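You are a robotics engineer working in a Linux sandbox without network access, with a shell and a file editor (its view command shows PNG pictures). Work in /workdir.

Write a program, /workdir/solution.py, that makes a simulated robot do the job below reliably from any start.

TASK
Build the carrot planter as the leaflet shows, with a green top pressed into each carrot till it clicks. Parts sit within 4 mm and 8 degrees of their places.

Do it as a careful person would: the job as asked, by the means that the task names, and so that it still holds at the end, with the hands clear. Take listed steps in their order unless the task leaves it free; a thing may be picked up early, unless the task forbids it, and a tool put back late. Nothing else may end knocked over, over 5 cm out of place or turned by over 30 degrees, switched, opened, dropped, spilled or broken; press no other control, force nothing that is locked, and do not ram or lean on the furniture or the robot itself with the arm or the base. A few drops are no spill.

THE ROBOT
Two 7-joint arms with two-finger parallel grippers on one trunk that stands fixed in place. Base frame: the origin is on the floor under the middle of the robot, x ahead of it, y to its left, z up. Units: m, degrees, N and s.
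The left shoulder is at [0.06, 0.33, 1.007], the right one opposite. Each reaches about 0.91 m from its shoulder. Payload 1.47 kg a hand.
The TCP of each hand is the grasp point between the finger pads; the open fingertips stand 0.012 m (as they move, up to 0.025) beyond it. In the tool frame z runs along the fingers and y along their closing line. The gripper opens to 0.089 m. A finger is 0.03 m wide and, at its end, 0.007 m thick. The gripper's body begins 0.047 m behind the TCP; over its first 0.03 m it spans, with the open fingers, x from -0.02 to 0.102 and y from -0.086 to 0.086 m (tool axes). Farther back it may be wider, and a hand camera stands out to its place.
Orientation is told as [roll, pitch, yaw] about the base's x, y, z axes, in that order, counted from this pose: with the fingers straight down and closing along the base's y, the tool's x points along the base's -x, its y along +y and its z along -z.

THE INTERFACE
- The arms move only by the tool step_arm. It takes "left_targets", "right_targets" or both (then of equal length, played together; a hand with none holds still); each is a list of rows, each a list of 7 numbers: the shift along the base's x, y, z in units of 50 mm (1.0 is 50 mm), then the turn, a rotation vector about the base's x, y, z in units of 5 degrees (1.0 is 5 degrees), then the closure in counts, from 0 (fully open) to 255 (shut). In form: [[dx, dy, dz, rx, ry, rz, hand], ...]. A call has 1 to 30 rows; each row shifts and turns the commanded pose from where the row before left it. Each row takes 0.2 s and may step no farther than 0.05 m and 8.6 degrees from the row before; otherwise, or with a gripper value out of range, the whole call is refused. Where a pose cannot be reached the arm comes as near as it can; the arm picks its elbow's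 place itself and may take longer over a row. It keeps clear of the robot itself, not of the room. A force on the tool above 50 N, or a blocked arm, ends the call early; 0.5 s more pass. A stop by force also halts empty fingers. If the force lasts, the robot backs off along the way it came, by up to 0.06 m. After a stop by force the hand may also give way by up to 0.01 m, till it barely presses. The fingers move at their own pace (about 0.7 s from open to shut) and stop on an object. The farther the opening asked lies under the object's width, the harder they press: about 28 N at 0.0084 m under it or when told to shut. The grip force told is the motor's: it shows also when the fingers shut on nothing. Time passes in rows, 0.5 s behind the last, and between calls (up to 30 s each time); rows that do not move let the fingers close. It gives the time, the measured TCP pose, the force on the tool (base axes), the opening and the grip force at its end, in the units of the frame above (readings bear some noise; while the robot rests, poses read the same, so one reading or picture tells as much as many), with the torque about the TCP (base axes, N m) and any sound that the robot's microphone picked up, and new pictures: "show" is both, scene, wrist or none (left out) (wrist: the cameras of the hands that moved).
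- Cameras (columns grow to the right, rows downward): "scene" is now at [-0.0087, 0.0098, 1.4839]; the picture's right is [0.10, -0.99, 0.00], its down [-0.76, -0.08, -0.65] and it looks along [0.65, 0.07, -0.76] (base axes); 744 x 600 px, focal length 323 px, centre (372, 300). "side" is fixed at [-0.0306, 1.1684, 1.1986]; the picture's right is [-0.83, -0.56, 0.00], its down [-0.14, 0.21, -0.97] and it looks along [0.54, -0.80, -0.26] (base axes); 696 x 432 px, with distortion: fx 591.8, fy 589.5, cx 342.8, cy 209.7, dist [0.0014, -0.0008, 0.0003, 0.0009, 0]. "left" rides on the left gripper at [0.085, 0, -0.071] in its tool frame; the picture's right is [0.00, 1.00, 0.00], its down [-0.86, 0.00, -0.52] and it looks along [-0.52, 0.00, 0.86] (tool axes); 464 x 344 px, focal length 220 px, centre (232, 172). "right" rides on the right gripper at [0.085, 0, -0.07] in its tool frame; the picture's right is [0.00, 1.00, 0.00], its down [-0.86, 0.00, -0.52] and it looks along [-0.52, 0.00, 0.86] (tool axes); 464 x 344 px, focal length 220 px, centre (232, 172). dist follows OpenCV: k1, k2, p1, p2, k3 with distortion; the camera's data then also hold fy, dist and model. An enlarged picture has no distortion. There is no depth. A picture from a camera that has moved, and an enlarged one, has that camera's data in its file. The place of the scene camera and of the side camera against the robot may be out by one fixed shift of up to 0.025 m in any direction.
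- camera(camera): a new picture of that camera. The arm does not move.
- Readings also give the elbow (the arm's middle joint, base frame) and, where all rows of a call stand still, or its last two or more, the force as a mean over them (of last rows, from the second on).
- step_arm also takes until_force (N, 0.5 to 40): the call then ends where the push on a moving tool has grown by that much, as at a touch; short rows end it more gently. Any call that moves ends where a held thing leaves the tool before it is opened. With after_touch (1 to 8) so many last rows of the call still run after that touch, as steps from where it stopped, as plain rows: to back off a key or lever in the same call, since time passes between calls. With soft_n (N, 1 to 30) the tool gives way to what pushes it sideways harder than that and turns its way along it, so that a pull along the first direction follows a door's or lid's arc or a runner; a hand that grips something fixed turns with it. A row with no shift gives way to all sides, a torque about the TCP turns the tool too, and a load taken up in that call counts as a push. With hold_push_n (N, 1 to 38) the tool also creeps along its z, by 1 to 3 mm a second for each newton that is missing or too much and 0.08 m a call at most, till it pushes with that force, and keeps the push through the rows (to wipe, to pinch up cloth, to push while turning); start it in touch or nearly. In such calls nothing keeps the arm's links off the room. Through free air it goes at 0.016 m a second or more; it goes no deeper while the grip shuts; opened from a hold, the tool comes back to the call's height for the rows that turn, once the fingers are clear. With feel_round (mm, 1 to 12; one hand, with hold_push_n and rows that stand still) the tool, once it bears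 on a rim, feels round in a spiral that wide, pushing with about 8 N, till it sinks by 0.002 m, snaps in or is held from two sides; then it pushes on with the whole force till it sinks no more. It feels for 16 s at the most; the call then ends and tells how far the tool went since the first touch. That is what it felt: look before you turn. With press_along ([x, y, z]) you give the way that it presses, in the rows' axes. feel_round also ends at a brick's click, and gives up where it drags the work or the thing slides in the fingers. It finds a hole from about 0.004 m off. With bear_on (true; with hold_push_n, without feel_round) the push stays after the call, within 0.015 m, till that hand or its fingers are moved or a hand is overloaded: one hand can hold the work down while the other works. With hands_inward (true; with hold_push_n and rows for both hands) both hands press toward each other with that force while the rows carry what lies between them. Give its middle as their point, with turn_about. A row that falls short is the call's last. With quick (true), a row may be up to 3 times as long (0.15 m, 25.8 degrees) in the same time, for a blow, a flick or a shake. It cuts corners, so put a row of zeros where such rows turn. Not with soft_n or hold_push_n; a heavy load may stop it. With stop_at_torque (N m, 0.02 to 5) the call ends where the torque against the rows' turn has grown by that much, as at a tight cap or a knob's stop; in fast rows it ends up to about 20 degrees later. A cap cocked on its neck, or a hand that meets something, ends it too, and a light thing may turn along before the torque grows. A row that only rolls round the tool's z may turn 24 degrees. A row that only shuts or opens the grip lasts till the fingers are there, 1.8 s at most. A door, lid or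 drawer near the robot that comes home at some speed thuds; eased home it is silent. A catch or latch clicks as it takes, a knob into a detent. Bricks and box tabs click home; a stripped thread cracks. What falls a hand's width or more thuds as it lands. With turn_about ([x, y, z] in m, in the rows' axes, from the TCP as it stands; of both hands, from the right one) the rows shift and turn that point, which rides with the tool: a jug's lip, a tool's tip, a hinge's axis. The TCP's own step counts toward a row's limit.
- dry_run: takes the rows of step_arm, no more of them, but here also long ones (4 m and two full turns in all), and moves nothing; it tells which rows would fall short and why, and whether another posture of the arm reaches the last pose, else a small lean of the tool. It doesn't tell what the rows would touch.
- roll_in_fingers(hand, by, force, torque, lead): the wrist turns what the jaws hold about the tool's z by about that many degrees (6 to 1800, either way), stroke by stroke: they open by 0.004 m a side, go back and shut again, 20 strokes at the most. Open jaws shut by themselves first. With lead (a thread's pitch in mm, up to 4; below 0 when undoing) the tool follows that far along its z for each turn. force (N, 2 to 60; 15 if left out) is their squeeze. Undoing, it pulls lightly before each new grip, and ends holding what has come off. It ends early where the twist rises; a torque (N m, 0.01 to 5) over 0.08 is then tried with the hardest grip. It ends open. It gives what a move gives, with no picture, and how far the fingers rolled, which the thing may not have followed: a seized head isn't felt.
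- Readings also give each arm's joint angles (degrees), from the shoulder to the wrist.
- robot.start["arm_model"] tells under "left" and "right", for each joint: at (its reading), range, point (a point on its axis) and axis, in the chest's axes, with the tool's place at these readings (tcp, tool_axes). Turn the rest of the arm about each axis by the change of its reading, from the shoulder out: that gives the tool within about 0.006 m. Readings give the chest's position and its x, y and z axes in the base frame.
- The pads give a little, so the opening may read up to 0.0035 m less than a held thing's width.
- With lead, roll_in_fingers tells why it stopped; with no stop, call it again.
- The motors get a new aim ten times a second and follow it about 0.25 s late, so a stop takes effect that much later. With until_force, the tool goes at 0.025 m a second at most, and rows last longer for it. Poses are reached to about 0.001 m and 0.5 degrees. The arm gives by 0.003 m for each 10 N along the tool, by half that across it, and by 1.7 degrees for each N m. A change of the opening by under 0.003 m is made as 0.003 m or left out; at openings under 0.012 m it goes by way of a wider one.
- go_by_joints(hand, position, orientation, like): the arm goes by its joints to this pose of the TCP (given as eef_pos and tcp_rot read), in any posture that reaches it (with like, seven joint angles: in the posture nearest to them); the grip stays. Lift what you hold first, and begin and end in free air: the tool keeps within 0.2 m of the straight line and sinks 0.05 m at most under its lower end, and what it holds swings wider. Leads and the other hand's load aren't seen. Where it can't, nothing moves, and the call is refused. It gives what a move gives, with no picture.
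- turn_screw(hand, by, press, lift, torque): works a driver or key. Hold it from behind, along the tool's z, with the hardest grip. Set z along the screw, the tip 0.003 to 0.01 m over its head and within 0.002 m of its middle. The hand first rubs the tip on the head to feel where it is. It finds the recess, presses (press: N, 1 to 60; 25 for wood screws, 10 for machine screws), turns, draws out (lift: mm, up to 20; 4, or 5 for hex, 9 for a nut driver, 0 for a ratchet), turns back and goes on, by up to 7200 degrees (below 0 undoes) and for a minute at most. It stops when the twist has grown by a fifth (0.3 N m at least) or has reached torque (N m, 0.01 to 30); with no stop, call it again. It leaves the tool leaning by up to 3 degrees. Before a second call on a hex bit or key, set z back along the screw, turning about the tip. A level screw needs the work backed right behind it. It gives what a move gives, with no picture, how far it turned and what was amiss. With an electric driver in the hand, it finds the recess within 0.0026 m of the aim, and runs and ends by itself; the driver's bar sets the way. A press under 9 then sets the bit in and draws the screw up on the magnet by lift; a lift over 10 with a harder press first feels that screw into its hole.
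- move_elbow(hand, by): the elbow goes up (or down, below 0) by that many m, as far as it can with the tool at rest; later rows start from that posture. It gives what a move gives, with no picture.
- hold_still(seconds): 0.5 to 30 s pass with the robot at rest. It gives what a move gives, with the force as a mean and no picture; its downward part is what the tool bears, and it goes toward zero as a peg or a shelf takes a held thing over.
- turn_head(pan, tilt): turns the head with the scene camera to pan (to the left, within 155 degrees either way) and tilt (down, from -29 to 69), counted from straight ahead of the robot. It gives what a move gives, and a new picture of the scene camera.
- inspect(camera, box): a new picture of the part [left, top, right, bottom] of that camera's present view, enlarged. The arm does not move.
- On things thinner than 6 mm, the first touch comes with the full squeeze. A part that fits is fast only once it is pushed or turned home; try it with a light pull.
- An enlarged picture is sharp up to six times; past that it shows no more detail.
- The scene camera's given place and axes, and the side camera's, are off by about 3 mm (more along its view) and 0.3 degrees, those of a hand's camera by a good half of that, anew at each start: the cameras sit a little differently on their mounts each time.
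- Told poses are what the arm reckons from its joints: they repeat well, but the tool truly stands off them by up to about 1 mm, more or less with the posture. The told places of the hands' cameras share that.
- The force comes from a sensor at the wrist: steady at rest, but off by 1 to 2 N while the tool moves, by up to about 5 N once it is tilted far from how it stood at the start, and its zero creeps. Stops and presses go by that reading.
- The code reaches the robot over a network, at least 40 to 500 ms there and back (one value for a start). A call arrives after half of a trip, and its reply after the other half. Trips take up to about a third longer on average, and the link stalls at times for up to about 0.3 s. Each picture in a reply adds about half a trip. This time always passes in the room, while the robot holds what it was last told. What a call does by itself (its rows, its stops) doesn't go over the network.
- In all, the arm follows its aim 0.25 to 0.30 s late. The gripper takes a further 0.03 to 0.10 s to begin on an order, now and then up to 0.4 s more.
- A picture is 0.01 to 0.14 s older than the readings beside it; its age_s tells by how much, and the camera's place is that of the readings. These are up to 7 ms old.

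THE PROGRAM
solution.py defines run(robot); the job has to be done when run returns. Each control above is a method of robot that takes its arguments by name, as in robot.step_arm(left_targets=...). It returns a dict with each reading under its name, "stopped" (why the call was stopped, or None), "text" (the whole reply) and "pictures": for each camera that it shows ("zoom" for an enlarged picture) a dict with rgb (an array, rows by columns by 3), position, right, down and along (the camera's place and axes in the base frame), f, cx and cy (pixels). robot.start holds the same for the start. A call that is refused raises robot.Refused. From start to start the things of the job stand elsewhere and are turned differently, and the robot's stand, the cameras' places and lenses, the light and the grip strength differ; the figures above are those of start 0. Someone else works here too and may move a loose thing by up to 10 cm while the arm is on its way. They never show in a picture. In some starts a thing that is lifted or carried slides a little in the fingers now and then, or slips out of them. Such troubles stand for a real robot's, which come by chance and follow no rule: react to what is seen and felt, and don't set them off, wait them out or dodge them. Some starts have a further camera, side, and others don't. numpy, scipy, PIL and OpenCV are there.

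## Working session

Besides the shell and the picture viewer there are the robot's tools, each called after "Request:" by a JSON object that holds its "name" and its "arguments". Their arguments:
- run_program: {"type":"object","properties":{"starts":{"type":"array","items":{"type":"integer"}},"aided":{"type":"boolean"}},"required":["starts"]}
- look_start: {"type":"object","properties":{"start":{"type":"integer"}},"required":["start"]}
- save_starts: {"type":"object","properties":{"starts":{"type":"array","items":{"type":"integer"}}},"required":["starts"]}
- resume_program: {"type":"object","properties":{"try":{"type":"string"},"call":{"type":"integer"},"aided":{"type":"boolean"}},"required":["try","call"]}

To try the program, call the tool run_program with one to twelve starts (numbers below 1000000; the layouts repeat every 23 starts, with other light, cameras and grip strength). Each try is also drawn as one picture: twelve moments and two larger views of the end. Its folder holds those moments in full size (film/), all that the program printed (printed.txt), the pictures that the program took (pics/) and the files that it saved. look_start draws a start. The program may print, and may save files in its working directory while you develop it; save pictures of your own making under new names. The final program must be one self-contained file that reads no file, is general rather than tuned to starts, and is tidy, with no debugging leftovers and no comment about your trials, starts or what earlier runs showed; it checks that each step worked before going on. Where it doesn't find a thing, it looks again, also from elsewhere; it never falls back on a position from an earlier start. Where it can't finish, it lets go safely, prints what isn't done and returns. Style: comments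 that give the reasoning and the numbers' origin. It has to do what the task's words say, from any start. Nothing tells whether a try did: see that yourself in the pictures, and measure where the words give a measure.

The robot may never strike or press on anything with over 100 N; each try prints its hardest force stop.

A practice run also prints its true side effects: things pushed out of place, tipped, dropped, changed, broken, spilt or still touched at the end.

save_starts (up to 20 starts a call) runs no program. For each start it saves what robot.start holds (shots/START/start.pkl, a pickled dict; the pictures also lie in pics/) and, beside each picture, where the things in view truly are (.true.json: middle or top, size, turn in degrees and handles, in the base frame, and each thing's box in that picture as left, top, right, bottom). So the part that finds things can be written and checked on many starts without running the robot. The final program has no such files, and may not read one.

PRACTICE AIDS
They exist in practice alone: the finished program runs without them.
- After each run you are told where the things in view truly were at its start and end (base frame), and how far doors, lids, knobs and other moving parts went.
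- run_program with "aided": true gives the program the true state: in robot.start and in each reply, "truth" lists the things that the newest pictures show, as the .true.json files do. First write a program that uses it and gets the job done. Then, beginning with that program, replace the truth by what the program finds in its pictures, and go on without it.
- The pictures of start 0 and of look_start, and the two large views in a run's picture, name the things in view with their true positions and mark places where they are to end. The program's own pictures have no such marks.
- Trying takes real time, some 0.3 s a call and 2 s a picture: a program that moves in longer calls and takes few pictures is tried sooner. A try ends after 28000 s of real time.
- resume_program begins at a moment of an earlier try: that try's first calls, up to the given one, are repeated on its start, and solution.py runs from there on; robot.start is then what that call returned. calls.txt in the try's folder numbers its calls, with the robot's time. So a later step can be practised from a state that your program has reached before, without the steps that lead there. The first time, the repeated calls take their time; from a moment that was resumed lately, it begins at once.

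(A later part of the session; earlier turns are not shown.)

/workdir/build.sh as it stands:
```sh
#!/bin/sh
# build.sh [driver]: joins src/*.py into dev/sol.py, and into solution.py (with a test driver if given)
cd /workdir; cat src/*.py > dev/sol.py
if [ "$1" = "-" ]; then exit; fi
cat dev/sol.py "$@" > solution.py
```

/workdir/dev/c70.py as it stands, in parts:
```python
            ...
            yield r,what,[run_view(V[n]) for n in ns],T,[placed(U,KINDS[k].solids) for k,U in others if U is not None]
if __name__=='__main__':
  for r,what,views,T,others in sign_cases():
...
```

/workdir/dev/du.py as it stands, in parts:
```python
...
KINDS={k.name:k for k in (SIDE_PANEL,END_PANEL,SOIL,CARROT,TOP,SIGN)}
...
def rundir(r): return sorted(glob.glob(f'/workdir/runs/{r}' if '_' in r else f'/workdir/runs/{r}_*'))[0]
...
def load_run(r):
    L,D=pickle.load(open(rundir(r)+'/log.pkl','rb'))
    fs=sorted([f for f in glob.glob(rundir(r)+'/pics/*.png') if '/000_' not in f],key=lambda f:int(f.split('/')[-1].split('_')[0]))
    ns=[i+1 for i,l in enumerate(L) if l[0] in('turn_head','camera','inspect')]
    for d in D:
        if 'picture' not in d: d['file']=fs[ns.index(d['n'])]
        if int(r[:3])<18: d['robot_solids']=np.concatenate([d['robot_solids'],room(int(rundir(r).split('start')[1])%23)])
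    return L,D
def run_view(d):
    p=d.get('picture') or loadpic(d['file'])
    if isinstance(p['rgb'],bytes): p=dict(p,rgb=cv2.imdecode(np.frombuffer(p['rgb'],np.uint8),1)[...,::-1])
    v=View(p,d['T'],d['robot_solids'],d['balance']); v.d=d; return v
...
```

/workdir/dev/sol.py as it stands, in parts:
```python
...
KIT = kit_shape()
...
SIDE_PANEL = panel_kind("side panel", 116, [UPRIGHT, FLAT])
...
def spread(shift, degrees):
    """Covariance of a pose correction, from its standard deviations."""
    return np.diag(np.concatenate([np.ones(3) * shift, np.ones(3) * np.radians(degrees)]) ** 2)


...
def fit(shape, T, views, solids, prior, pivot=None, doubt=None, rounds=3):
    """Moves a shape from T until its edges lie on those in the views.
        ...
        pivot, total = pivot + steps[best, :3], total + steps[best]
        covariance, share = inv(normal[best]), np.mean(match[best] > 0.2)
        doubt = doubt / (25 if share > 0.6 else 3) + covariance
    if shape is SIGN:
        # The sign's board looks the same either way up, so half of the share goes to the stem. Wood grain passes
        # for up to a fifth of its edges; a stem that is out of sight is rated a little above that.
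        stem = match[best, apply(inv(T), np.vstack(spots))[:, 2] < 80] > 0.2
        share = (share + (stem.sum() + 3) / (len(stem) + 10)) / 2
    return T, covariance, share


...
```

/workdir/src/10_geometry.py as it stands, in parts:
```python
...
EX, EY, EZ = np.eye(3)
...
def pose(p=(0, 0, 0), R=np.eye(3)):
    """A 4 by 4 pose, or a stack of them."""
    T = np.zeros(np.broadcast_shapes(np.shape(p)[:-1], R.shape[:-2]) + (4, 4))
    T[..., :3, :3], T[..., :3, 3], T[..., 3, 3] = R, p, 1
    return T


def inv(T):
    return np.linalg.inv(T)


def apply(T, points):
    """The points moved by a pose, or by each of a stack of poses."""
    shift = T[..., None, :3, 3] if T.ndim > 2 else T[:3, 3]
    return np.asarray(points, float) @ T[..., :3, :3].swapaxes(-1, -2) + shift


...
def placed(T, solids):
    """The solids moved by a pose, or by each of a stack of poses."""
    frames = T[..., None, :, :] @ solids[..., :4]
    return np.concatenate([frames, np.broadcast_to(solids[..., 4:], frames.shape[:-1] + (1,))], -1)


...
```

```bash
cd /workdir && uniq -c runs/051_start3/printed.txt | cut -c1-220 | head -50; for s in 10 7 16; do echo == $s; grep -vE '^  \[|^ +File|^ +[a-z~^]|^Trace' runs/051_start$s/printed.txt | cut -c1-170; done
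```

```text
      1 33 side panel [-91.   0.  27.] l w6 d13.0 o0 tilt 2>0 az-90 slide 0 cost 3.7 40.6
      1   [40] seen 2v 34/40 side panel [-90.7  -0.    0.6] tilt 1.6 share 0.96 moved [-0.1 -0.1  0.1] [-0.2 -0.1 -0.2] err [-0.18  0.54  0.82] 0
      1   [43] short by [-0.7 -0.2  0.3] [ 0.4 -0.2 -0.1] [0. 0. 0.]
      1   [44] gripped 5.9 6 [-0.1 -0.1  0. ]
      1 REFUSED 45 the side panel has left the fingers
      1 Setback: the side panel has left the fingers
      1 72 side panel [-138.    0.   27.] l w6 d13.0 o0 tilt 1>0 az-90 slide 0 cost 2.6 124.1
      1   [76] seen 2v 32/37 side panel [-137.4   -0.1    0.4] tilt 1.0 share 0.98 moved [-0.3 -0.2  0.1] [-0.4  0.1 -0.3] err [-0.29  0.29  0.51] 0
      1   [79] short by [-0.1 -0.1 -0. ] [ 0.5 -0.1 -0.1] [0. 0. 0.]
      1   [80] gripped 5.9 6 [ 0.6 -0.1 -0.1]
      1   [81] lifted 5.9
      1 LET GO side panel [  9.  10. 148.]
      1    TEXT 84 ['heard: thud']
      1 Setback: let go
      1 110 side panel [20. 23. 44.] l w6 d13.0 o0 tilt 6>0 az-90 slide 0 cost 3.8 189.9
      1   [115] seen 2v 49/52 side panel [17.4 23.  16.7] tilt 5.8 share 0.95 moved [ 0.1  0.3 -0.2] [0.1 0.1 0. ] err [ 1.33 18.31  0.65] 7
      1   [118] short by [ 0.5 -0.  -0.1] [ 0.2 -0.2 -0.4] [0. 0. 0.]
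      1   [119] gripped 5.9 6 [-0.1 -0.1 -0.3]
      1   [120] lifted 5.9
      1   [127] in hand 3v 1 side panel [ 25.8  19.6 109.7] tilt 0.1 share 0.75 moved [-0.2  0.1 -0. ] [ 0.1 -0.2  0. ] err [-0.3  18.22  0.8 ] 0
      1   [131] in hand 3v 1 side panel [25.8 20.  84.5] tilt 0.2 share 0.75 moved [ 0.1 -0.1  0.3] [-0.1 -0.2 -0.1] err [-0.32 17.65  0.6 ] 0
      1   [132] ENTER False [0. 0.] 0.3 1.2
      1   [137] in hand 3v 1 side panel [26.1 19.9 84.3] tilt 0.4 share 0.77 moved [-0.3 -0.1 -0.3] [-0.1 -0.2 -0. ] err [-0.21 18.61  0.4 ] 0
      1   [138] ENTER False [0. 0.] -0.2 1.5
      1   [143] in hand 3v 1 side panel [26.  19.5 84.8] tilt 0.1 share 0.78 moved [ 0.3  0.  -0.1] [ 0.  -0.1  0. ] err [-0.01 17.28  0.91] 1
      1   [144] ENTER False [0. 0.] -0.29 1.5
      1   [149] in hand 3v 1 side panel [26.6 19.6 84.6] tilt 0.2 share 0.77 moved [0.3 0.  0. ] [-0.  -0.1 -0. ] err [-0.52 18.26  0.74] 1
      1   [152] ENTER False [0. 0.] -0.35 1.4
      1   [157] in hand 3v 1 side panel [25.7 19.4 84.7] tilt 0.2 share 0.78 moved [-0.1 -0.2 -0.1] [-0.1 -0.  -0. ] err [-0.5  18.15  0.77] 1
      1   [160] ENTER False [0. 0.] -0.22 1.3
      1   [165] in hand 3v 1 side panel [27.3 19.7 84.4] tilt 0.2 share 0.77 moved [-0.   0.1  0. ] [ 0. -0. -0.] err [ 0.06 18.33  0.52] 1
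      1   [169] ENTER False [0.8 0. ] -0.28 1.3
      1   [174] in hand 3v 1 side panel [25.2 19.4 84.7] tilt 0.1 share 0.78 moved [ 0.1 -0.3 -0.2] [-0.  -0.1 -0. ] err [ 0.09 18.22 -0.17] 1
      1   [178] ENTER False [-0.8  0. ] -0.46 1.3
      1   [183] in hand 3v 1 side panel [26.3 20.6 84.6] tilt 0.0 share 0.77 moved [-0.2 -0.   0.3] [ 0. -0.  0.] err [-0.59 17.24  0.69] 1
      1   [184] ENTER False [0.4 0.7] -0.0 1.5
      1 Setback: the side panel doesn't go in
     97 Setback: the left arm finds no free way
      1 Not done: side panel not put in, side panel not put in, end panel not put in, end panel not put in, soil board not put in, carrot not put in, carrot not put in, carrot not put in, carrot not put in, carrot not pu
      1 calls 193 real in calls 214 cpu 74
== 10
34 side panel [-91.   0.  27.] l w6 d13.0 o0 tilt 1>0 az-90 slide 0 cost 3.5 50.2
67 side panel [-138.    0.   27.] l w6 d13.0 o0 tilt 1>0 az-90 slide 0 cost 2.1 135.5
LET GO side panel [-115.   -1.  100.]
Setback: let go
105 side panel [-94.   6.  14.] l w6 d13.0 o0 tilt 9>0 az-90 slide 0 cost 8.1 196.7
Setback: the jaws haven't closed well on the side panel
138 SHOVE side panel [-84.  -2.  15.] by [-31. -93.   0.] t6 turn 17 c18 256.1
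153 side panel [-86. -60.  15.] r w54 d6.0 o-12 tilt 3>90 az0 slide 52 cost 44.7 318.5
Setback: the side panel isn't seen in its place
227 side panel [-26.  19.  87.] l w6 d13.0 o-0 tilt 5>10 az-90 slide 0 cost 6.8 441.3
273 end panel [-130.  330.   28.] l w6 d5.0 o0 tilt 1>0 az-0 slide 26 cost 12.5 530.0
307 end panel [-130.  250.   28.] l w6 d5.0 o0 tilt 1>0 az-0 slide 26 cost 14.3 590.7
LET GO end panel [-74. 200. 145.]
   TEXT 324 ['heard: thud']
Setback: let go
359 ASIDE end panel [-84. 249.  12.] l w54 d2.0 o7 tilt 16>30 az-69 slide 5 cost 19.5 672.7
376 end panel [-29. 459.  -5.] l w39 d2.0 o-12 tilt 1>90 az-90 slide 29 cost 30.5 713.1
406 soil board [-202.   -0.   16.] l w58 d8.0 o0 tilt 0>0 az61 slide 0 cost 3.3 763.0
LET GO soil board [  1.  22. 127.]
Setback: let go
451 soil board [ 1. 22. 86.] l w58 d8.0 o0 tilt 0>0 az61 slide 0 cost 7.2 837.2
RuntimeError: all in

calls 483 real in calls 625 cpu 163
== 7
34 side panel [-91.  -0.  28.] l w6 d13.0 o0 tilt 1>0 az-90 slide 0 cost 3.6 47.0
LET GO side panel [-95.   3. 108.]
Setback: let go
71 side panel [-137.   -0.   28.] l w6 d13.0 o0 tilt 3>0 az-90 slide 0 cost 2.7 128.9
99 side panel [-138.   -0.   27.] l w6 d13.0 o-0 tilt 10>10 az-90 slide 0 cost 6.2 184.0
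Setback: the side panel is not where it was
133 side panel [-66.   3.  17.] l w54 d2.0 o0 tilt 6>90 az0 slide 52 cost 43.7 236.3
169 end panel [-130.  330.   27.] l w6 d5.0 o-0 tilt 10>10 az-0 slide 29 cost 14.3 300.0
LET GO end panel [-130.  331.   77.]
Setback: let go
213 end panel [-130.  250.   27.] l w6 d5.0 o-0 tilt 10>10 az-0 slide 29 cost 15.7 364.5
245 end panel [-130.  331.   28.] l w6 d5.0 o0 tilt 0>0 az-0 slide 26 cost 18.0 427.6
276 soil board [-202.   -0.   16.] l w58 d8.0 o0 tilt 0>0 az-90 slide 0 cost 4.1 478.2
LET GO soil board [-147.   -1.  102.]
Setback: let go
315 soil board [-148.   -0.   15.] l w58 d3.0 o0 tilt 1>0 az-90 slide 0 cost 8.5 536.5
RuntimeError: all in

calls 350 real in calls 424 cpu 103
== 16
34 side panel [-92.  -0.  28.] l w6 d13.0 o0 tilt 1>0 az-90 slide 0 cost 3.4 40.5
65 side panel [-137.   -0.   28.] l w6 d13.0 o0 tilt 2>0 az-90 slide 0 cost 2.3 113.4
LET GO side panel [-120.    0.   90.]
Setback: let go
105 side panel [-121.    0.   38.] l w6 d13.0 o-0 tilt 10>10 az-90 slide 0 cost 5.3 167.4
135 end panel [-130.  330.   27.] l w6 d5.0 o0 tilt 1>0 az-0 slide 26 cost 12.5 223.5
LET GO end panel [-56. 218. 181.]
   TEXT 149 ['heard: thud']
Setback: let go
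177 end panel [-130.  250.   28.] l w6 d5.0 o0 tilt 1>0 az-0 slide 26 cost 13.1 279.9
209 end panel [-130.  250.   28.] l w6 d5.0 o-0 tilt 19>20 az-0 slide 29 cost 18.6 334.4
Setback: the end panel is not where it was
246 SHOVE end panel [-20. 194.  15.] by [61. 11.  0.] t17 turn 34 c20 379.1
256 ASIDE carrot [-66. 230.  13.] l w29 d5.0 o0 tilt 19>15 az-153 slide 0 cost 5.9 426.5
273 ASIDE end panel [-13. 196.  12.] l w54 d2.0 o-12 tilt 25>0 az-160 slide 0 cost 20.7 459.2
296 end panel [-195.  240.    3.] l w39 d2.0 o-12 tilt 40>50 az-90 slide 40 cost 34.7 497.6
321 soil board [-202.   -0.   16.] l w58 d8.0 o0 tilt 0>0 az-90 slide 0 cost 3.0 535.5
LET GO soil board [-197.   -2.   67.]
Setback: let go
362 soil board [-197.   -2.   16.] l w58 d8.0 o0 tilt 10>10 az-90 slide 0 cost 7.4 588.8
RuntimeError: all in

calls 393 real in calls 464 cpu 135
```

View /workdir/runs/051_start3/film.png

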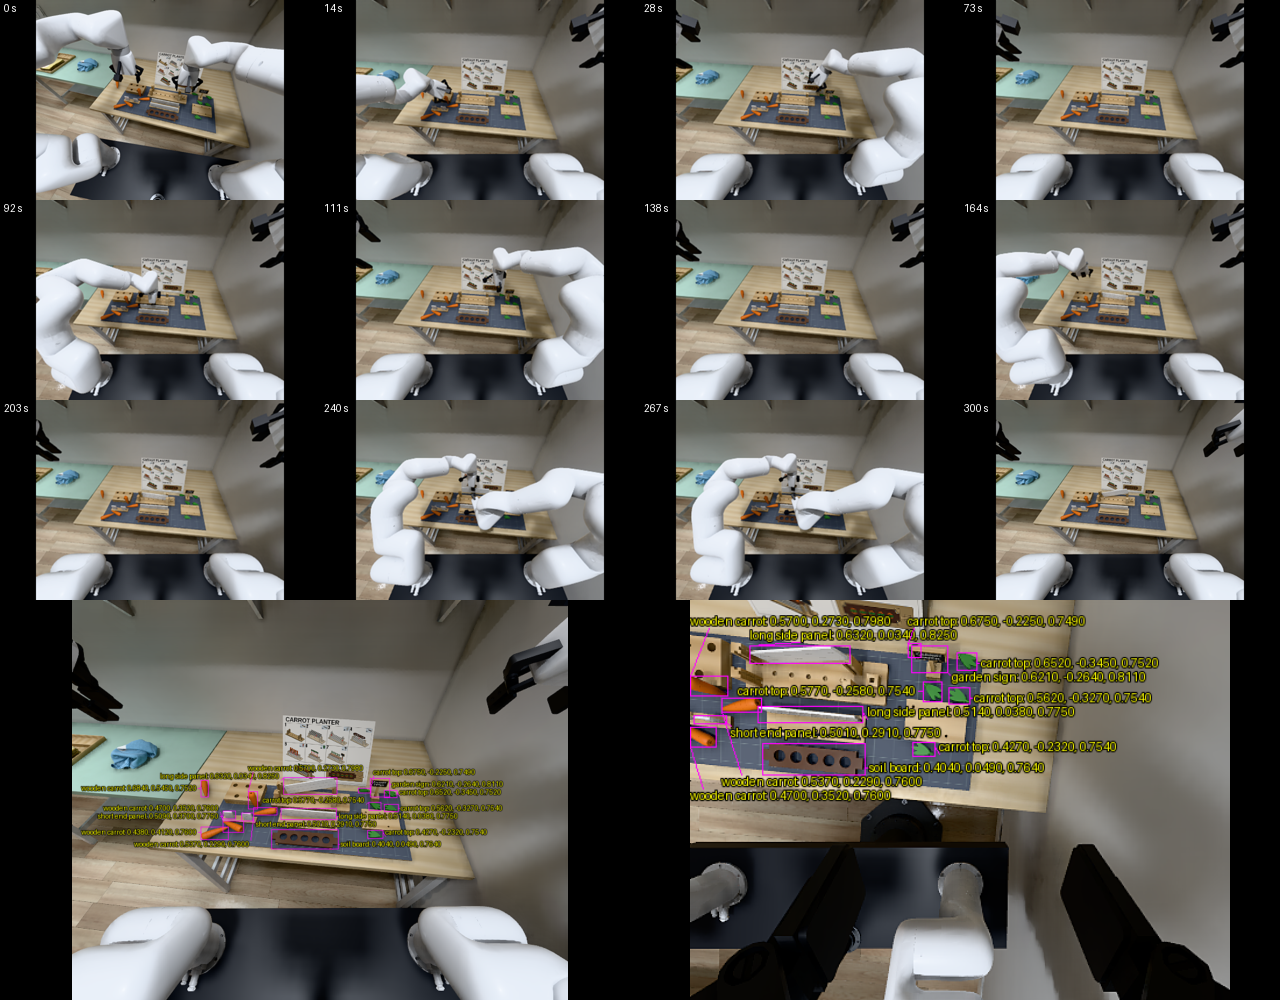

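```bash
cd /workdir; sed -n '/^105 side/,/^273 end/p' runs/051_start10/printed.txt | cut -c1-170; sed -n '/^99 side/,/^169 end/p' runs/051_start7/printed.txt | cut -c1-170; cat dev/c72.py; cat dev/du.py | head -80
```

```text
105 side panel [-94.   6.  14.] l w6 d13.0 o0 tilt 9>0 az-90 slide 0 cost 8.1 196.7
  [109] seen 2v 3/31 side panel [-86.6   8.5   1.9] tilt 7.9 share 0.59 moved [ 3.4  2.1 14.4] [0.1 0.6 0.2] err [25.49  8.84 -9.82] 0
  [112] short by [ 0.2  0.5 -0.3] [ 0.1 -0.4  0.4] [0. 0. 0.]
  [113] gripped 0.0 6 [ 0.1 -0.5  0.3]
Setback: the jaws haven't closed well on the side panel
  [138] stock side panel [-90.   8.  29.] [-84.  -2.  15.]
138 SHOVE side panel [-84.  -2.  15.] by [-31. -93.   0.] t6 turn 17 c18 256.1
  [147] seen 2v 91/93 side panel [-56.8  -1.8  13.4] tilt 86.8 share 0.88 moved [-0.2 -0.   0.1] [0.3 0.4 0.2] err [ 0.93 -0.    0.64] 90
  [149] short by [-0.2 -0.2  0.2] [ 0.1 -0.4  0.2]
  [153] laid side panel [-113.3  -62.5   16.8] tilt 93.3 share 1.00 moved [0. 0. 0.] [0. 0. 0.] err [-0.08 -0.22  0.98] 90
  [153]    off [ 50.5 167.8]
153 side panel [-86. -60.  15.] r w54 d6.0 o-12 tilt 3>90 az0 slide 52 cost 44.7 318.5
  [162] seen 2v 94/100 side panel [-112.8  -62.3   16.2] tilt 93.5 share 0.82 moved [ 0.5  0.1 -0.6] [-0.4  0.1 -0.3] err [ 0.41 -0.24  0.26] 90
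  [165] short by [ 0.3  0.6 -0.7] [1.  0.2 2.7] [ 0.  -1.4 -1. ]
  [166] gripped 54.5 54 [-1.  -1.   5.2]
  [167] lifted 54.5
  [175] in hand 3v 1 side panel [-21.4  20.8 163.8] tilt 177.3 share 0.89 moved [1.2 1.1 0.5] [0.5 2.7 0.1] err [ 0.25 -0.18 -0.44] 177
  [175] adapted 52.0
  [184] in hand 3v 1 side panel [-25.1  20.2  83.6] tilt 0.8 share 0.88 moved [ 0.9  0.5 -1.9] [-0.2 -0.7  0.2] err [ 0.51 -0.07 -0.59] 1
  [186] ENTER True [0. 0.] -3.96 -0.0
  [188] down 51.91 52.0 [ 0.9  2.  -0.6]
  [193] seen 3v -7/70 side panel [-31.   19.8  15.8] tilt 2.9 share 0.44 moved [-5.  -0.2 -0.2] [-0.4  2.9  0.4] err
Setback: the side panel isn't seen in its place
  [227] stock side panel [-26.  20.  43.] [-26.  19.  87.]
227 side panel [-26.  19.  87.] l w6 d13.0 o-0 tilt 5>10 az-90 slide 0 cost 6.8 441.3
  [234] seen 2v 16/49 side panel [-25.7  21.7  60.1] tilt 5.7 share 0.88 moved [-0.   0.  -0.2] [0.2 0.2 0.2] err [ 0.29 -0.37 -0.25] 6
  [237] short by [ 0.2 -0.3  0.1] [0.  0.  0.1] [0. 0. 0.]
  [238] gripped 5.9 6 [-0.1 -0.2  0.2]
  [239] lifted 5.9
  [245] in hand 3v 1 side panel [-25.9  19.9 110.1] tilt 0.3 share 0.88 moved [ 0.  -0.2 -0.3] [-0.3 -0.3 -0.1] err [-0.02  0.57 -0.05] 0
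  [249] in hand 3v 1 side panel [-25.6  19.9  85. ] tilt 0.3 share 0.88 moved [-0.1  0.1  0.3] [-0.  -0.1 -0. ] err [ 0.32  0.59 -0.21] 0
  [253] ENTER True [0. 0.] -4.85 0.3
  [255] down 4.04 0.0 [-0.1  0.   0.8]
  [256] down 4.04 0.0 [0.  0.2 0.6]
  [261] in hand 3v 1 side panel [-26.2  19.8  81.5] tilt 0.3 share 0.88 moved [ 0.1 -0.1 -3.1] [-0.2  0.   0.1] err [-0.19  0.56 -0.7 ] 0
  [261] adapted 0.0
  [265] in hand 3v 1 side panel [-26.1  19.8  84.4] tilt 0.3 share 0.88 moved [-0.1  0.2 -0.6] [ 0.  -0.1  0. ] err [-0.12  0.53 -0.79] 0
  [266] ENTER True [0. 0.] -4.72 -0.0
  [268] down 0.28 0.0 [ 0.2 -0.1  0.8]
  [273] seen 3v 54/85 side panel [-25.3  19.9  16.6] tilt 0.8 share 0.87 moved [ 0.7 -0.1  0.6] [-0.1 -0.8 -0.2] err [ 0.46  0.65 -0.57] 0
273 end panel [-130.  330.   28.] l w6 d5.0 o0 tilt 1>0 az-0 slide 26 cost 12.5 530.0
99 side panel [-138.   -0.   27.] l w6 d13.0 o-0 tilt 10>10 az-90 slide 0 cost 6.2 184.0
  [106] seen 2v -26/37 side panel [-142.4   -0.3   -0.2] tilt 2.3 share 0.27 moved [-5.4 -0.3 -0.2] [ 0.5 -0.8 -0.1] err
Setback: the side panel is not where it was
133 side panel [-66.   3.  17.] l w54 d2.0 o0 tilt 6>90 az0 slide 52 cost 43.7 236.3
  [137] seen 2v 84/106 side panel [-93.3   3.5  15.3] tilt 84.5 share 0.86 moved [-0.4 -0.1  1.1] [0.2 0.6 0. ] err [ 0.33 -0.14  1.5 ] 81
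  [140] short by [-0.1 -0.   0.4] [ 0.3  0.1 -0.2] [0. 0. 0.]
  [141] gripped 53.6 54 [-0.1  0.3 -0.5]
  [142] lifted 53.6
  [149] in hand 3v 1 side panel [-23.3  18.9 164.2] tilt 177.0 share 0.90 moved [ 2.4 -1.1 -0.3] [-0.1  2.9  0.1] err [-0.   -0.02 -0.15] 177
  [149] adapted 52.0
  [159] in hand 3v 1 side panel [-25.3  19.   85.3] tilt 1.0 share 0.86 moved [ 0.4 -1.4  0.4] [-0.  -0.9 -0.2] err [-0.09  0.12 -0.04] 1
  [162] ENTER True [0. 0.] -5.4 -0.2
  [164] down 51.78 52.0 [-0.1 -0.1 -0.8]
  [169] seen 3v 49/82 side panel [-25.   20.   16.2] tilt 0.2 share 0.96 moved [1.  0.  0.2] [ 0.  -0.2  0. ] err [ 0.59  1.06 -0.16] 0
169 end panel [-130.  330.   27.] l w6 d5.0 o-0 tilt 10>10 az-0 slide 29 cost 14.3 300.0
from c70 import *
for r,what,views,T,others in sign_cases():
    if what=='held' or not views or r[-1] not in sys.argv[1]: continue
    o=f'{r[-3:]} {what[:3]} {views[0].d["n"]:3} z{T[2,3]:3.0f}:'
    for hints in ([T],[T@FLIP],[]):
        U=search(SIGN,views,others,hints)
        o+=' none' if U is None else f' {np.linalg.norm(apply(U,SIGN.middle)-apply(T,SIGN.middle)):.0f}'
    print(o,end=' | ',flush=True)
import pickle,glob,time,json,sys
from util import loadpic,montage,truth
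from sol import *
np.set_printoptions(precision=2,suppress=True,linewidth=170)
def robot_solids(B,r):
    S=[]
    for h in HANDS:
        F=B@link_frames(h,np.array(r[h+'_joint angles']))
        S+=[placed(T,s) for T,s in zip(F,LINKS[h]+[hand_solids(r[h+'_opening']*1000)])]
    return np.concatenate(S)
def start_views(s):
    st=pickle.load(open(f'/workdir/shots/{s}/start.pkl','rb')); c=Calibration()
    mk=lambda n:View(st['pictures'][n],c.camera_pose(n,st['pictures'][n]),robot_solids(c.base,st))
    K,sc=find_mat(mk('scene')),0; c.base=inv(K)@c.base; V={};sh=[sc]
    for n in c.CAMERAS:
        V[n]=mk(n); sh.append(c.register(n,V[n],KIT.solids,True,spread(7,0.6) if n=='scene' else None))
    return c,V,np.array(sh)
def overlay(view,items,solids=KIT.solids,s=1):
    im=cv2.resize(np.clip(view.rgb,0,255).astype(np.uint8),None,fx=s,fy=s,interpolation=cv2.INTER_CUBIC)
    for shape,T in items:
        for u,v in view.project(expected_edges(view,shape,T,solids)[0])[0]*s: im[int(v):int(v)+1+(s>1),int(u):int(u)+1+(s>1)]=(255,0,255) if shape is not KIT else (0,255,255)
    return im
def cal_views():
    from util import calpics
    G,K=calpics(); K=K.copy(); K[:3,3]*=1000; V={}
    names=pickle.load(open('/workdir/dev/groups7.pkl','rb'))
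    for g,ns in zip(G,names):
        for p,n in zip(g,ns):
            T=pose(1000*p['position'],axes(p['along'],p['right']))
            i=int(n.split('/')[-1][:3])
            V[i]=View(p,T,placed(T@inv(CAMERA_ON_HAND),hand_solids(88.8)) if i<115 else ROOM[:0])
    return V,inv(K)
KINDS={k.name:k for k in (SIDE_PANEL,END_PANEL,SOIL,CARROT,TOP,SIGN)}
NAMES={'carrot top':TOP,'long side panel':SIDE_PANEL,'short end panel':END_PANEL,'soil board':SOIL,'garden sign':SIGN,'wooden carrot':CARROT}
def rundir(r): return sorted(glob.glob(f'/workdir/runs/{r}' if '_' in r else f'/workdir/runs/{r}_*'))[0]
def room(s): return np.concatenate([ROOM,placed(pickle.load(open('/workdir/dev/leaflets2.pkl','rb'))[s],LEAFLET.solids)])
def load_run(r):
    L,D=pickle.load(open(rundir(r)+'/log.pkl','rb'))
    fs=sorted([f for f in glob.glob(rundir(r)+'/pics/*.png') if '/000_' not in f],key=lambda f:int(f.split('/')[-1].split('_')[0]))
    ns=[i+1 for i,l in enumerate(L) if l[0] in('turn_head','camera','inspect')]
    for d in D:
        if 'picture' not in d: d['file']=fs[ns.index(d['n'])]
        if int(r[:3])<18: d['robot_solids']=np.concatenate([d['robot_solids'],room(int(rundir(r).split('start')[1])%23)])
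    return L,D
def run_view(d):
    p=d.get('picture') or loadpic(d['file'])
    if isinstance(p['rgb'],bytes): p=dict(p,rgb=cv2.imdecode(np.frombuffer(p['rgb'],np.uint8),1)[...,::-1])
    v=View(p,d['T'],d['robot_solids'],d['balance']); v.d=d; return v
def label(im,t):
    im=np.ascontiguousarray(im); cv2.putText(im,str(t),(4,16),0,0.55,(255,0,0),2); return im
def small(v,items=(),w=464):
    return label(cv2.resize(overlay(v,items),(w,w*3//4),interpolation=cv2.INTER_AREA),v.d['n'])
import types
def state(run,n):
    S=pickle.load(open(rundir(run)+'/states.pkl','rb'));s=S[n];parts=[]
    for d in s['parts']:
        parts.append(Part(KINDS[d['kind']],None));vars(parts[-1]).update(dict(d,kind=KINDS[d['kind']],tries=[]))
    for p in parts:
        if p.place is not None: p.place=min(PLACES[p.kind],key=lambda T:difference(T,p.place)[0])
    L=pickle.load(open(rundir(run)+'/log.pkl','rb'))[0]
    r=[l[2] for l in L[:n] if 'left_eef_pos' in l[2]] or [l[2] for l in L[::-1] if 'left_eef_pos' in l[2]]
    rig=Rig(types.SimpleNamespace(start=dict(r[-1],pictures=S['lenses'])),parts)
    rig.room=s['room'] if int(run[:3])>27 else room(int(rundir(run).split('start')[1])%23);vars(rig.calibration).update(s['cal']);rig.held={h:(parts[i],seat) for h,(i,seat) in s['held'].items()}
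    return rig
```

```bash
cd /workdir/dev && ls ../runs/*/log.pkl | sed 's/.*runs\///; s/\/log.pkl//' | tr '\n' ' '; grep -n "def hidden" -A14 ../src/10_geometry.py; cat ed.py; cat > c76.py <<'E'
from du import *
import re,sol,inspect
src=inspect.getsource(sol.fit).replace("    return T, covariance, share\n","""    local=apply(inv(T),np.vstack(spots)); e=np.abs(local[:,1])>113.5
    STAT[:]=[np.mean(match[best]>0.2),(match[best,e]>0.2).sum(),e.sum()]
    return T, covariance, share
""")
STAT=[0,0,0]; sol.STAT=STAT; exec(src,vars(sol)); fit=sol.fit
def cases(runs):
    for r in runs:
        try: L,D=load_run(r)
        except Exception as e: continue
        for l in open(rundir(r)+'/printed.txt'):
            m=re.match(r'  \[(\d+)\] (seen|in hand) (\d)v \S+ side panel \[(.*?)\]',l)
            if not m: continue
            n,k=int(m[1]),int(m[3]); p=np.array(m[4].split(),float)
            ds=[d for d in D if d['n']<=n][-k:]
            P=[(KINDS[a],T) for a,T in ds[-1]['parts'] if T is not None]
            i=min((i for i in range(len(P)) if P[i][0] is SIDE_PANEL),key=lambda i:np.linalg.norm(P[i][1][:3,3]-p))
            yield r,n,m[2],[run_view(d) for d in ds],P[i][1],[placed(T,k.solids) for j,(k,T) in enumerate(P) if j!=i],l.split('err')[-1].strip()
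if __name__=='__main__':
  for r,n,what,views,T,others,err in cases(sys.argv[1:]):
    S=np.concatenate([KIT.solids,*others]); o=''
    for y in (0,9,-18):
        U,_,sh=fit(SIDE_PANEL,T@pose(y*EY),views,S,spread(2,2)); o+=f' | {STAT[0]:.2f} {STAT[1]:3}/{STAT[2]:3} {(inv(T)@U)[1,3]:4.0f}'
    print(r[-3:],n,what[:4],T[:3,3].round(),o,err if 'x' in what else '')
E
../build.sh - ; timeout 900 python c76.py 051_start3 051_start10 051_start7 037_start36 037_start37 037_start38 037_start39
```

```text
004_start7 005_start7 007_start2 007_start9 008_start12 008_start31 008_start33 008_start47 008_start5 008_start52 008_start57 008_start69 008_start7 008_start72 008_start96 009_start2 011_start2 012_start2 015_start2 016_start2 017_start2 018_start2 019_start2 020_start2 021_start7 022_start5 022_start9 023_start5 023_start9 024_start9 025_start0 025_start1 025_start4 026_start26 026_start29 026_start30 026_start31 026_start33 026_start35 027_start23 027_start24 027_start25 027_start27 027_start28 027_start32 027_start34 028_start47 028_start48 028_start55 029_start47 029_start49 029_start52 029_start53 029_start54 029_start56 029_start70 029_start71 031_start53 033_start69 033_start72 033_start73 033_start75 033_start76 033_start77 033_start78 033_start79 033_start80 033_start81 033_start93 033_start94 036_start13 037_start13 037_start22 037_start36 037_start37 037_start38 037_start39 037_start40 037_start41 037_start42 037_start43 037_start44 037_start45 038_start40 039_start40 040_start40 041_start40 042_start40 043_start40 045_start111 047_start105 047_start112 047_start114 047_start117 047_start119 047_start121 048_start117 048_start119 050_start10 050_start3 051_start10 051_start16 051_start3 051_start7 156:def hidden(points, eye, solids):
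157-    """Which points the solids hide from the eye. Points on a solid's near side count as seen."""
158-    return first_hit(eye, unit(points - eye), solids) < np.linalg.norm(points - eye, axis=1)
159-
160-
def sub(p,old,new):
    import glob; p=glob.glob(f'/workdir/src/{p}*')[0] if '/' not in p else p
    s=open(p).read(); assert s.count(old)==1,(p,s.count(old),old); open(p,'w').write(s.replace(old,new))
def span(p,a,b,new):
    import glob; p=glob.glob(f'/workdir/src/{p}*')[0]
    s=open(p).read(); i=s.index(a); j=s.index(b,i) if b else len(s); open(p,'w').write(s[:i]+new+s[j:])
rt3 40 seen [-91.   0.   1.]  | 0.96  44/ 45   -0 | 0.84  10/ 47    9 | 0.78   6/ 53  -18 
rt3 76 seen [-137.    0.    0.]  | 0.98  43/ 44   -0 | 0.85   5/ 44    9 | 0.78   6/ 52  -19 
rt3 115 seen [17. 23. 17.]  | 0.95   7/ 14    0 | 0.91   4/ 31    8 | 0.99  40/ 44  -17 
rt3 127 in h [ 26.  19. 110.]  | 0.75   3/ 86    0 | 0.73   3/ 86    8 | 0.90  63/ 81  -18 
rt3 131 in h [26. 20. 84.]  | 0.77   4/ 77   -1 | 0.73   2/ 77    8 | 0.91  66/ 76  -18 
rt3 137 in h [26. 20. 85.]  | 0.77   5/ 78   -1 | 0.73   3/ 77   11 | 0.92  64/ 76  -18 
rt3 143 in h [26. 20. 85.]  | 0.77   3/ 77    1 | 0.74   3/ 76    8 | 0.93  68/ 76  -17 
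rt3 149 in h [26. 20. 85.]  | 0.76   3/ 76    0 | 0.74   2/ 77    9 | 0.91  67/ 76  -17 
rt3 157 in h [26. 20. 85.]  | 0.78   6/ 76   -0 | 0.75   5/ 76    8 | 0.93  68/ 76  -18 
rt3 165 in h [27. 20. 84.]  | 0.76   2/ 76    1 | 0.74   3/ 76    9 | 0.92  66/ 76  -17 
rt3 174 in h [25. 20. 85.]  | 0.78   5/ 77   -1 | 0.74   4/ 77    8 | 0.93  69/ 77  -18 
rt3 183 in h [26. 21. 84.]  | 0.76   1/ 78    1 | 0.73   2/ 83    9 | 0.93  65/ 76  -17 
t10 41 seen [-91.   0.   0.]  | 0.98  43/ 45   -0 | 0.87   8/ 45    9 | 0.82   7/ 55  -17 
t10 55 in h [ 26.  21. 110.]  | 0.87  64/ 87   -0 | 0.77  14/ 92    7 | 0.77   4/ 80  -19 
t10 59 in h [26. 20. 84.]  | 0.80  74/ 88   -0 | 0.70  15/ 87    8 | 0.66   3/ 85  -17 
t10 67 seen [26. 20. 16.]  | 0.89   0/  0   -0 | 0.84   6/ 35    8 | 0.82   6/ 59  -18 
t10 74 seen [-137.    0.    0.]  | 0.98  42/ 45   -0 | 0.87   6/ 43    7 | 0.78   4/ 52  -18 
t10 109 seen [-90.   6. -13.]  | 0.88  16/ 33    0 | 0.84   2/ 35    9 | 0.81   5/ 31  -15 
t10 147 seen [-57.  -2.  13.]  | 0.88  78/ 86    0 | 0.76  19/ 92    7 | 0.71   7/ 94  -18 
t10 162 seen [-113.  -62.   17.]  | 0.82 106/113    0 | 0.73  57/117    1 | 0.62  19/112  -18 
t10 175 in h [-23.  20. 163.]  | 0.90 103/109   -1 | 0.75  27/113    9 | 0.73  20/113  -18 
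t10 184 in h [-26.  20.  86.]  | 0.90  81/ 95    1 | 0.78  34/115    7 | 0.78   6/ 73  -18 
t10 193 seen [-26.  20.  16.]  | 0.45   0/  0   -0 | 0.54  26/ 30    9 | 0.42   8/ 51  -18 
t10 234 seen [-26.  22.  60.]  | 0.87  38/ 38   -0 | 0.78   7/ 52    8 | 0.80  10/ 48  -17 
t10 245 in h [-26.  20. 110.]  | 0.89  95/102   -0 | 0.76  13/102   10 | 0.76  19/103  -15 
t10 249 in h [-26.  20.  85.]  | 0.88  92/ 97    0 | 0.78  31/ 96    3 | 0.75  21/ 95  -15 
t10 261 in h [-26.  20.  85.]  | 0.88  91/ 96   -0 | 0.77  10/ 94    7 | 0.77  21/ 93  -15 
t10 265 in h [-26.  20.  85.]  | 0.88  89/ 96    0 | 0.80  29/ 95    2 | 0.76  22/ 95  -15 
t10 273 seen [-26.  20.  16.]  | 0.87   0/  0   -0 | 0.85   9/ 29    7 | 0.84   7/ 57  -17 
rt7 41 seen [-91.  -0.   1.]  | 0.98  46/ 46    0 | 0.86   5/ 44    9 | 0.79   5/ 54  -18 
rt7 75 seen [-137.   -0.    0.]  | 1.00  45/ 45    0 | 0.84   4/ 40    9 | 0.74   4/ 48  -18 
rt7 87 in h [ 27.  20. 110.]  | 0.88  70/ 87   -1 | 0.76   7/ 87    8 | 0.75  11/ 85  -18 
rt7 91 in h [26. 20. 85.]  | 0.90  67/ 77   -0 | 0.78  10/ 77   10 | 0.79  14/ 76  -17 
rt7 99 seen [26. 20. 16.]  | 0.90   0/  0   -0 | 0.86   4/ 28    8 | 0.82   5/ 59  -18 
rt7 106 seen [-137.   -0.    0.]  | 0.41  13/ 55    2 | 0.47   8/ 62    8 | 0.44  10/ 59  -18 
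rt7 137 seen [-93.   4.  14.]  | 0.86  78/ 81   -0 | 0.82  76/ 81   -0 | 0.62   4/118  -17 
rt7 149 in h [-26.  20. 164.]  | 0.90  72/ 74    1 | 0.90  72/ 74    1 | 0.78   8/ 65  -18 
rt7 159 in h [-26.  20.  85.]  | 0.86  63/ 66   -1 | 0.77   6/ 64    9 | 0.79  24/ 67  -14 
rt7 169 seen [-26.  20.  16.]  | 0.96   0/  0    0 | 0.90  19/ 55    8 | 0.87   6/ 73  -15 
t36 42 seen [-91.  -0.   0.]  | 0.91  44/ 44    0 | 0.79   9/ 45    9 | 0.76  10/ 60  -19 
t36 56 in h [ 26.  20. 110.]  | 0.84  79/ 88    1 | 0.85  79/ 88    1 | 0.67  16/118  -19 
t36 60 in h [26. 20. 85.]  | 0.87  71/ 77   -0 | 0.87  71/ 77   -0 | 0.68   9/109  -17 
t36 70 seen [26. 20. 16.]  | 0.83   0/  0    0 | 0.78  12/ 67    8 | 0.82  10/ 36  -18 
t36 78 seen [-137.   -0.    1.]  | 0.94  44/ 46    0 | 0.82  11/ 46    8 | 0.78   8/ 50  -19 
t36 93 in h [-26.  20. 110.]  | 0.90  92/106   -0 | 0.77  11/106    6 | 0.74   8/107  -17 
t36 97 in h [-26.  20.  84.]  | 0.90  98/105    0 | 0.76  20/106    6 | 0.73  15/107  -20 
t36 105 seen [-26.  20.  16.]  | 0.92   0/  0   -0 | 0.86   9/ 56    8 | 0.85   9/ 61  -17 
t37 38 seen [-91.   0.   0.]  | 0.92  40/ 42   -0 | 0.81   6/ 46    9 | 0.76   6/ 50  -18 
t37 50 in h [ 26.  21. 111.]  | 0.81  89/105   -0 | 0.69  11/107    6 | 0.68   8/100  -17 
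t37 54 in h [26. 20. 84.]  | 0.81  75/ 92    0 | 0.72  20/100    8 | 0.68  13/ 91  -18 
t37 61 in h [26. 20. 85.]  | 0.79  65/ 92   -0 | 0.69  17/ 98    8 | 0.66  15/ 90  -18 
t37 69 seen [26. 20. 16.]  | 0.84   0/  0   -0 | 0.83  60/ 65    4 | 0.80  19/ 56  -19 
t37 79 seen [-137.    0.    1.]  | 0.97  44/ 46    0 | 0.85   6/ 44    9 | 0.78   4/ 53  -18 
t37 91 in h [-25.  20. 110.]  | 0.90  78/ 90   -1 | 0.77   3/ 89    9 | 0.76   4/ 92  -18 
t37 95 in h [-26.  20.  85.]  | 0.83  80/ 90    0 | 0.75  17/ 91    4 | 0.71  11/ 92  -16 
t37 104 seen [-26.  20.  16.]  | 0.79   0/  0   -0 | 0.76  14/ 49    7 | 0.71   6/ 60  -18 
t38 40 seen [-91.   0.   0.]  | 0.98  45/ 46   -0 | 0.87   7/ 45    8 | 0.81   5/ 52  -18 
t38 52 in h [ 26.  20. 110.]  | 0.86  79/ 89   -0 | 0.74  10/ 93    9 | 0.74   4/ 76  -17 
t38 56 in h [26. 20. 85.]  | 0.87  67/ 78    0 | 0.77  11/ 79    7 | 0.76   6/ 76  -19 
t38 64 seen [26. 20. 16.]  | 0.87   0/  0   -0 | 0.83   5/ 28    9 | 0.81   4/ 57  -18 
t38 70 seen [-137.   -0.    1.]  | 1.00  43/ 44   -0 | 0.87   6/ 44    9 | 0.79   6/ 52  -19 
t38 83 in h [-26.  20. 110.]  | 0.87  97/106   -0 | 0.76   9/ 80    9 | 0.73  24/105  -16 
t38 87 in h [-26.  20.  85.]  | 0.88  98/104    0 | 0.77  11/ 80    9 | 0.74  22/103  -15 
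t38 95 seen [-26.  20.  16.]  | 0.89   0/  0   -0 | 0.90  49/ 50    4 | 0.83  20/ 78  -18 
t39 40 seen [-91.   0.   0.]  | 0.99  46/ 47   -0 | 0.87   7/ 47    9 | 0.78   2/ 55  -18 
t39 52 in h [ 26.  20. 110.]  | 0.88  70/ 88    0 | 0.76   2/ 89    9 | 0.76  14/ 83  -24 
t39 56 in h [26. 20. 85.]  | 0.86  74/ 88   -0 | 0.86  74/ 88   -0 | 0.72  12/ 95  -19 
t39 64 seen [26. 20. 16.]  | 0.90   0/  0   -0 | 0.86   7/ 34    6 | 0.83   4/ 57  -18 
t39 71 seen [-137.    0.    1.]  | 0.95  45/ 45   -0 | 0.84   6/ 44    8 | 0.78   5/ 48  -18 
t39 84 in h [-26.  20. 110.]  | 0.87  79/104    0 | 0.76  14/105    9 | 0.74  19/105  -17 
t39 88 in h [-26.  20.  84.]  | 0.87  89/ 96    0 | 0.88  89/ 96    0 | 0.74  23/ 92  -17 
t39 96 seen [-26.  20.  16.]  | 0.95   0/  0    0 | 0.91   7/ 30    7 | 0.88   4/ 51  -17 
```

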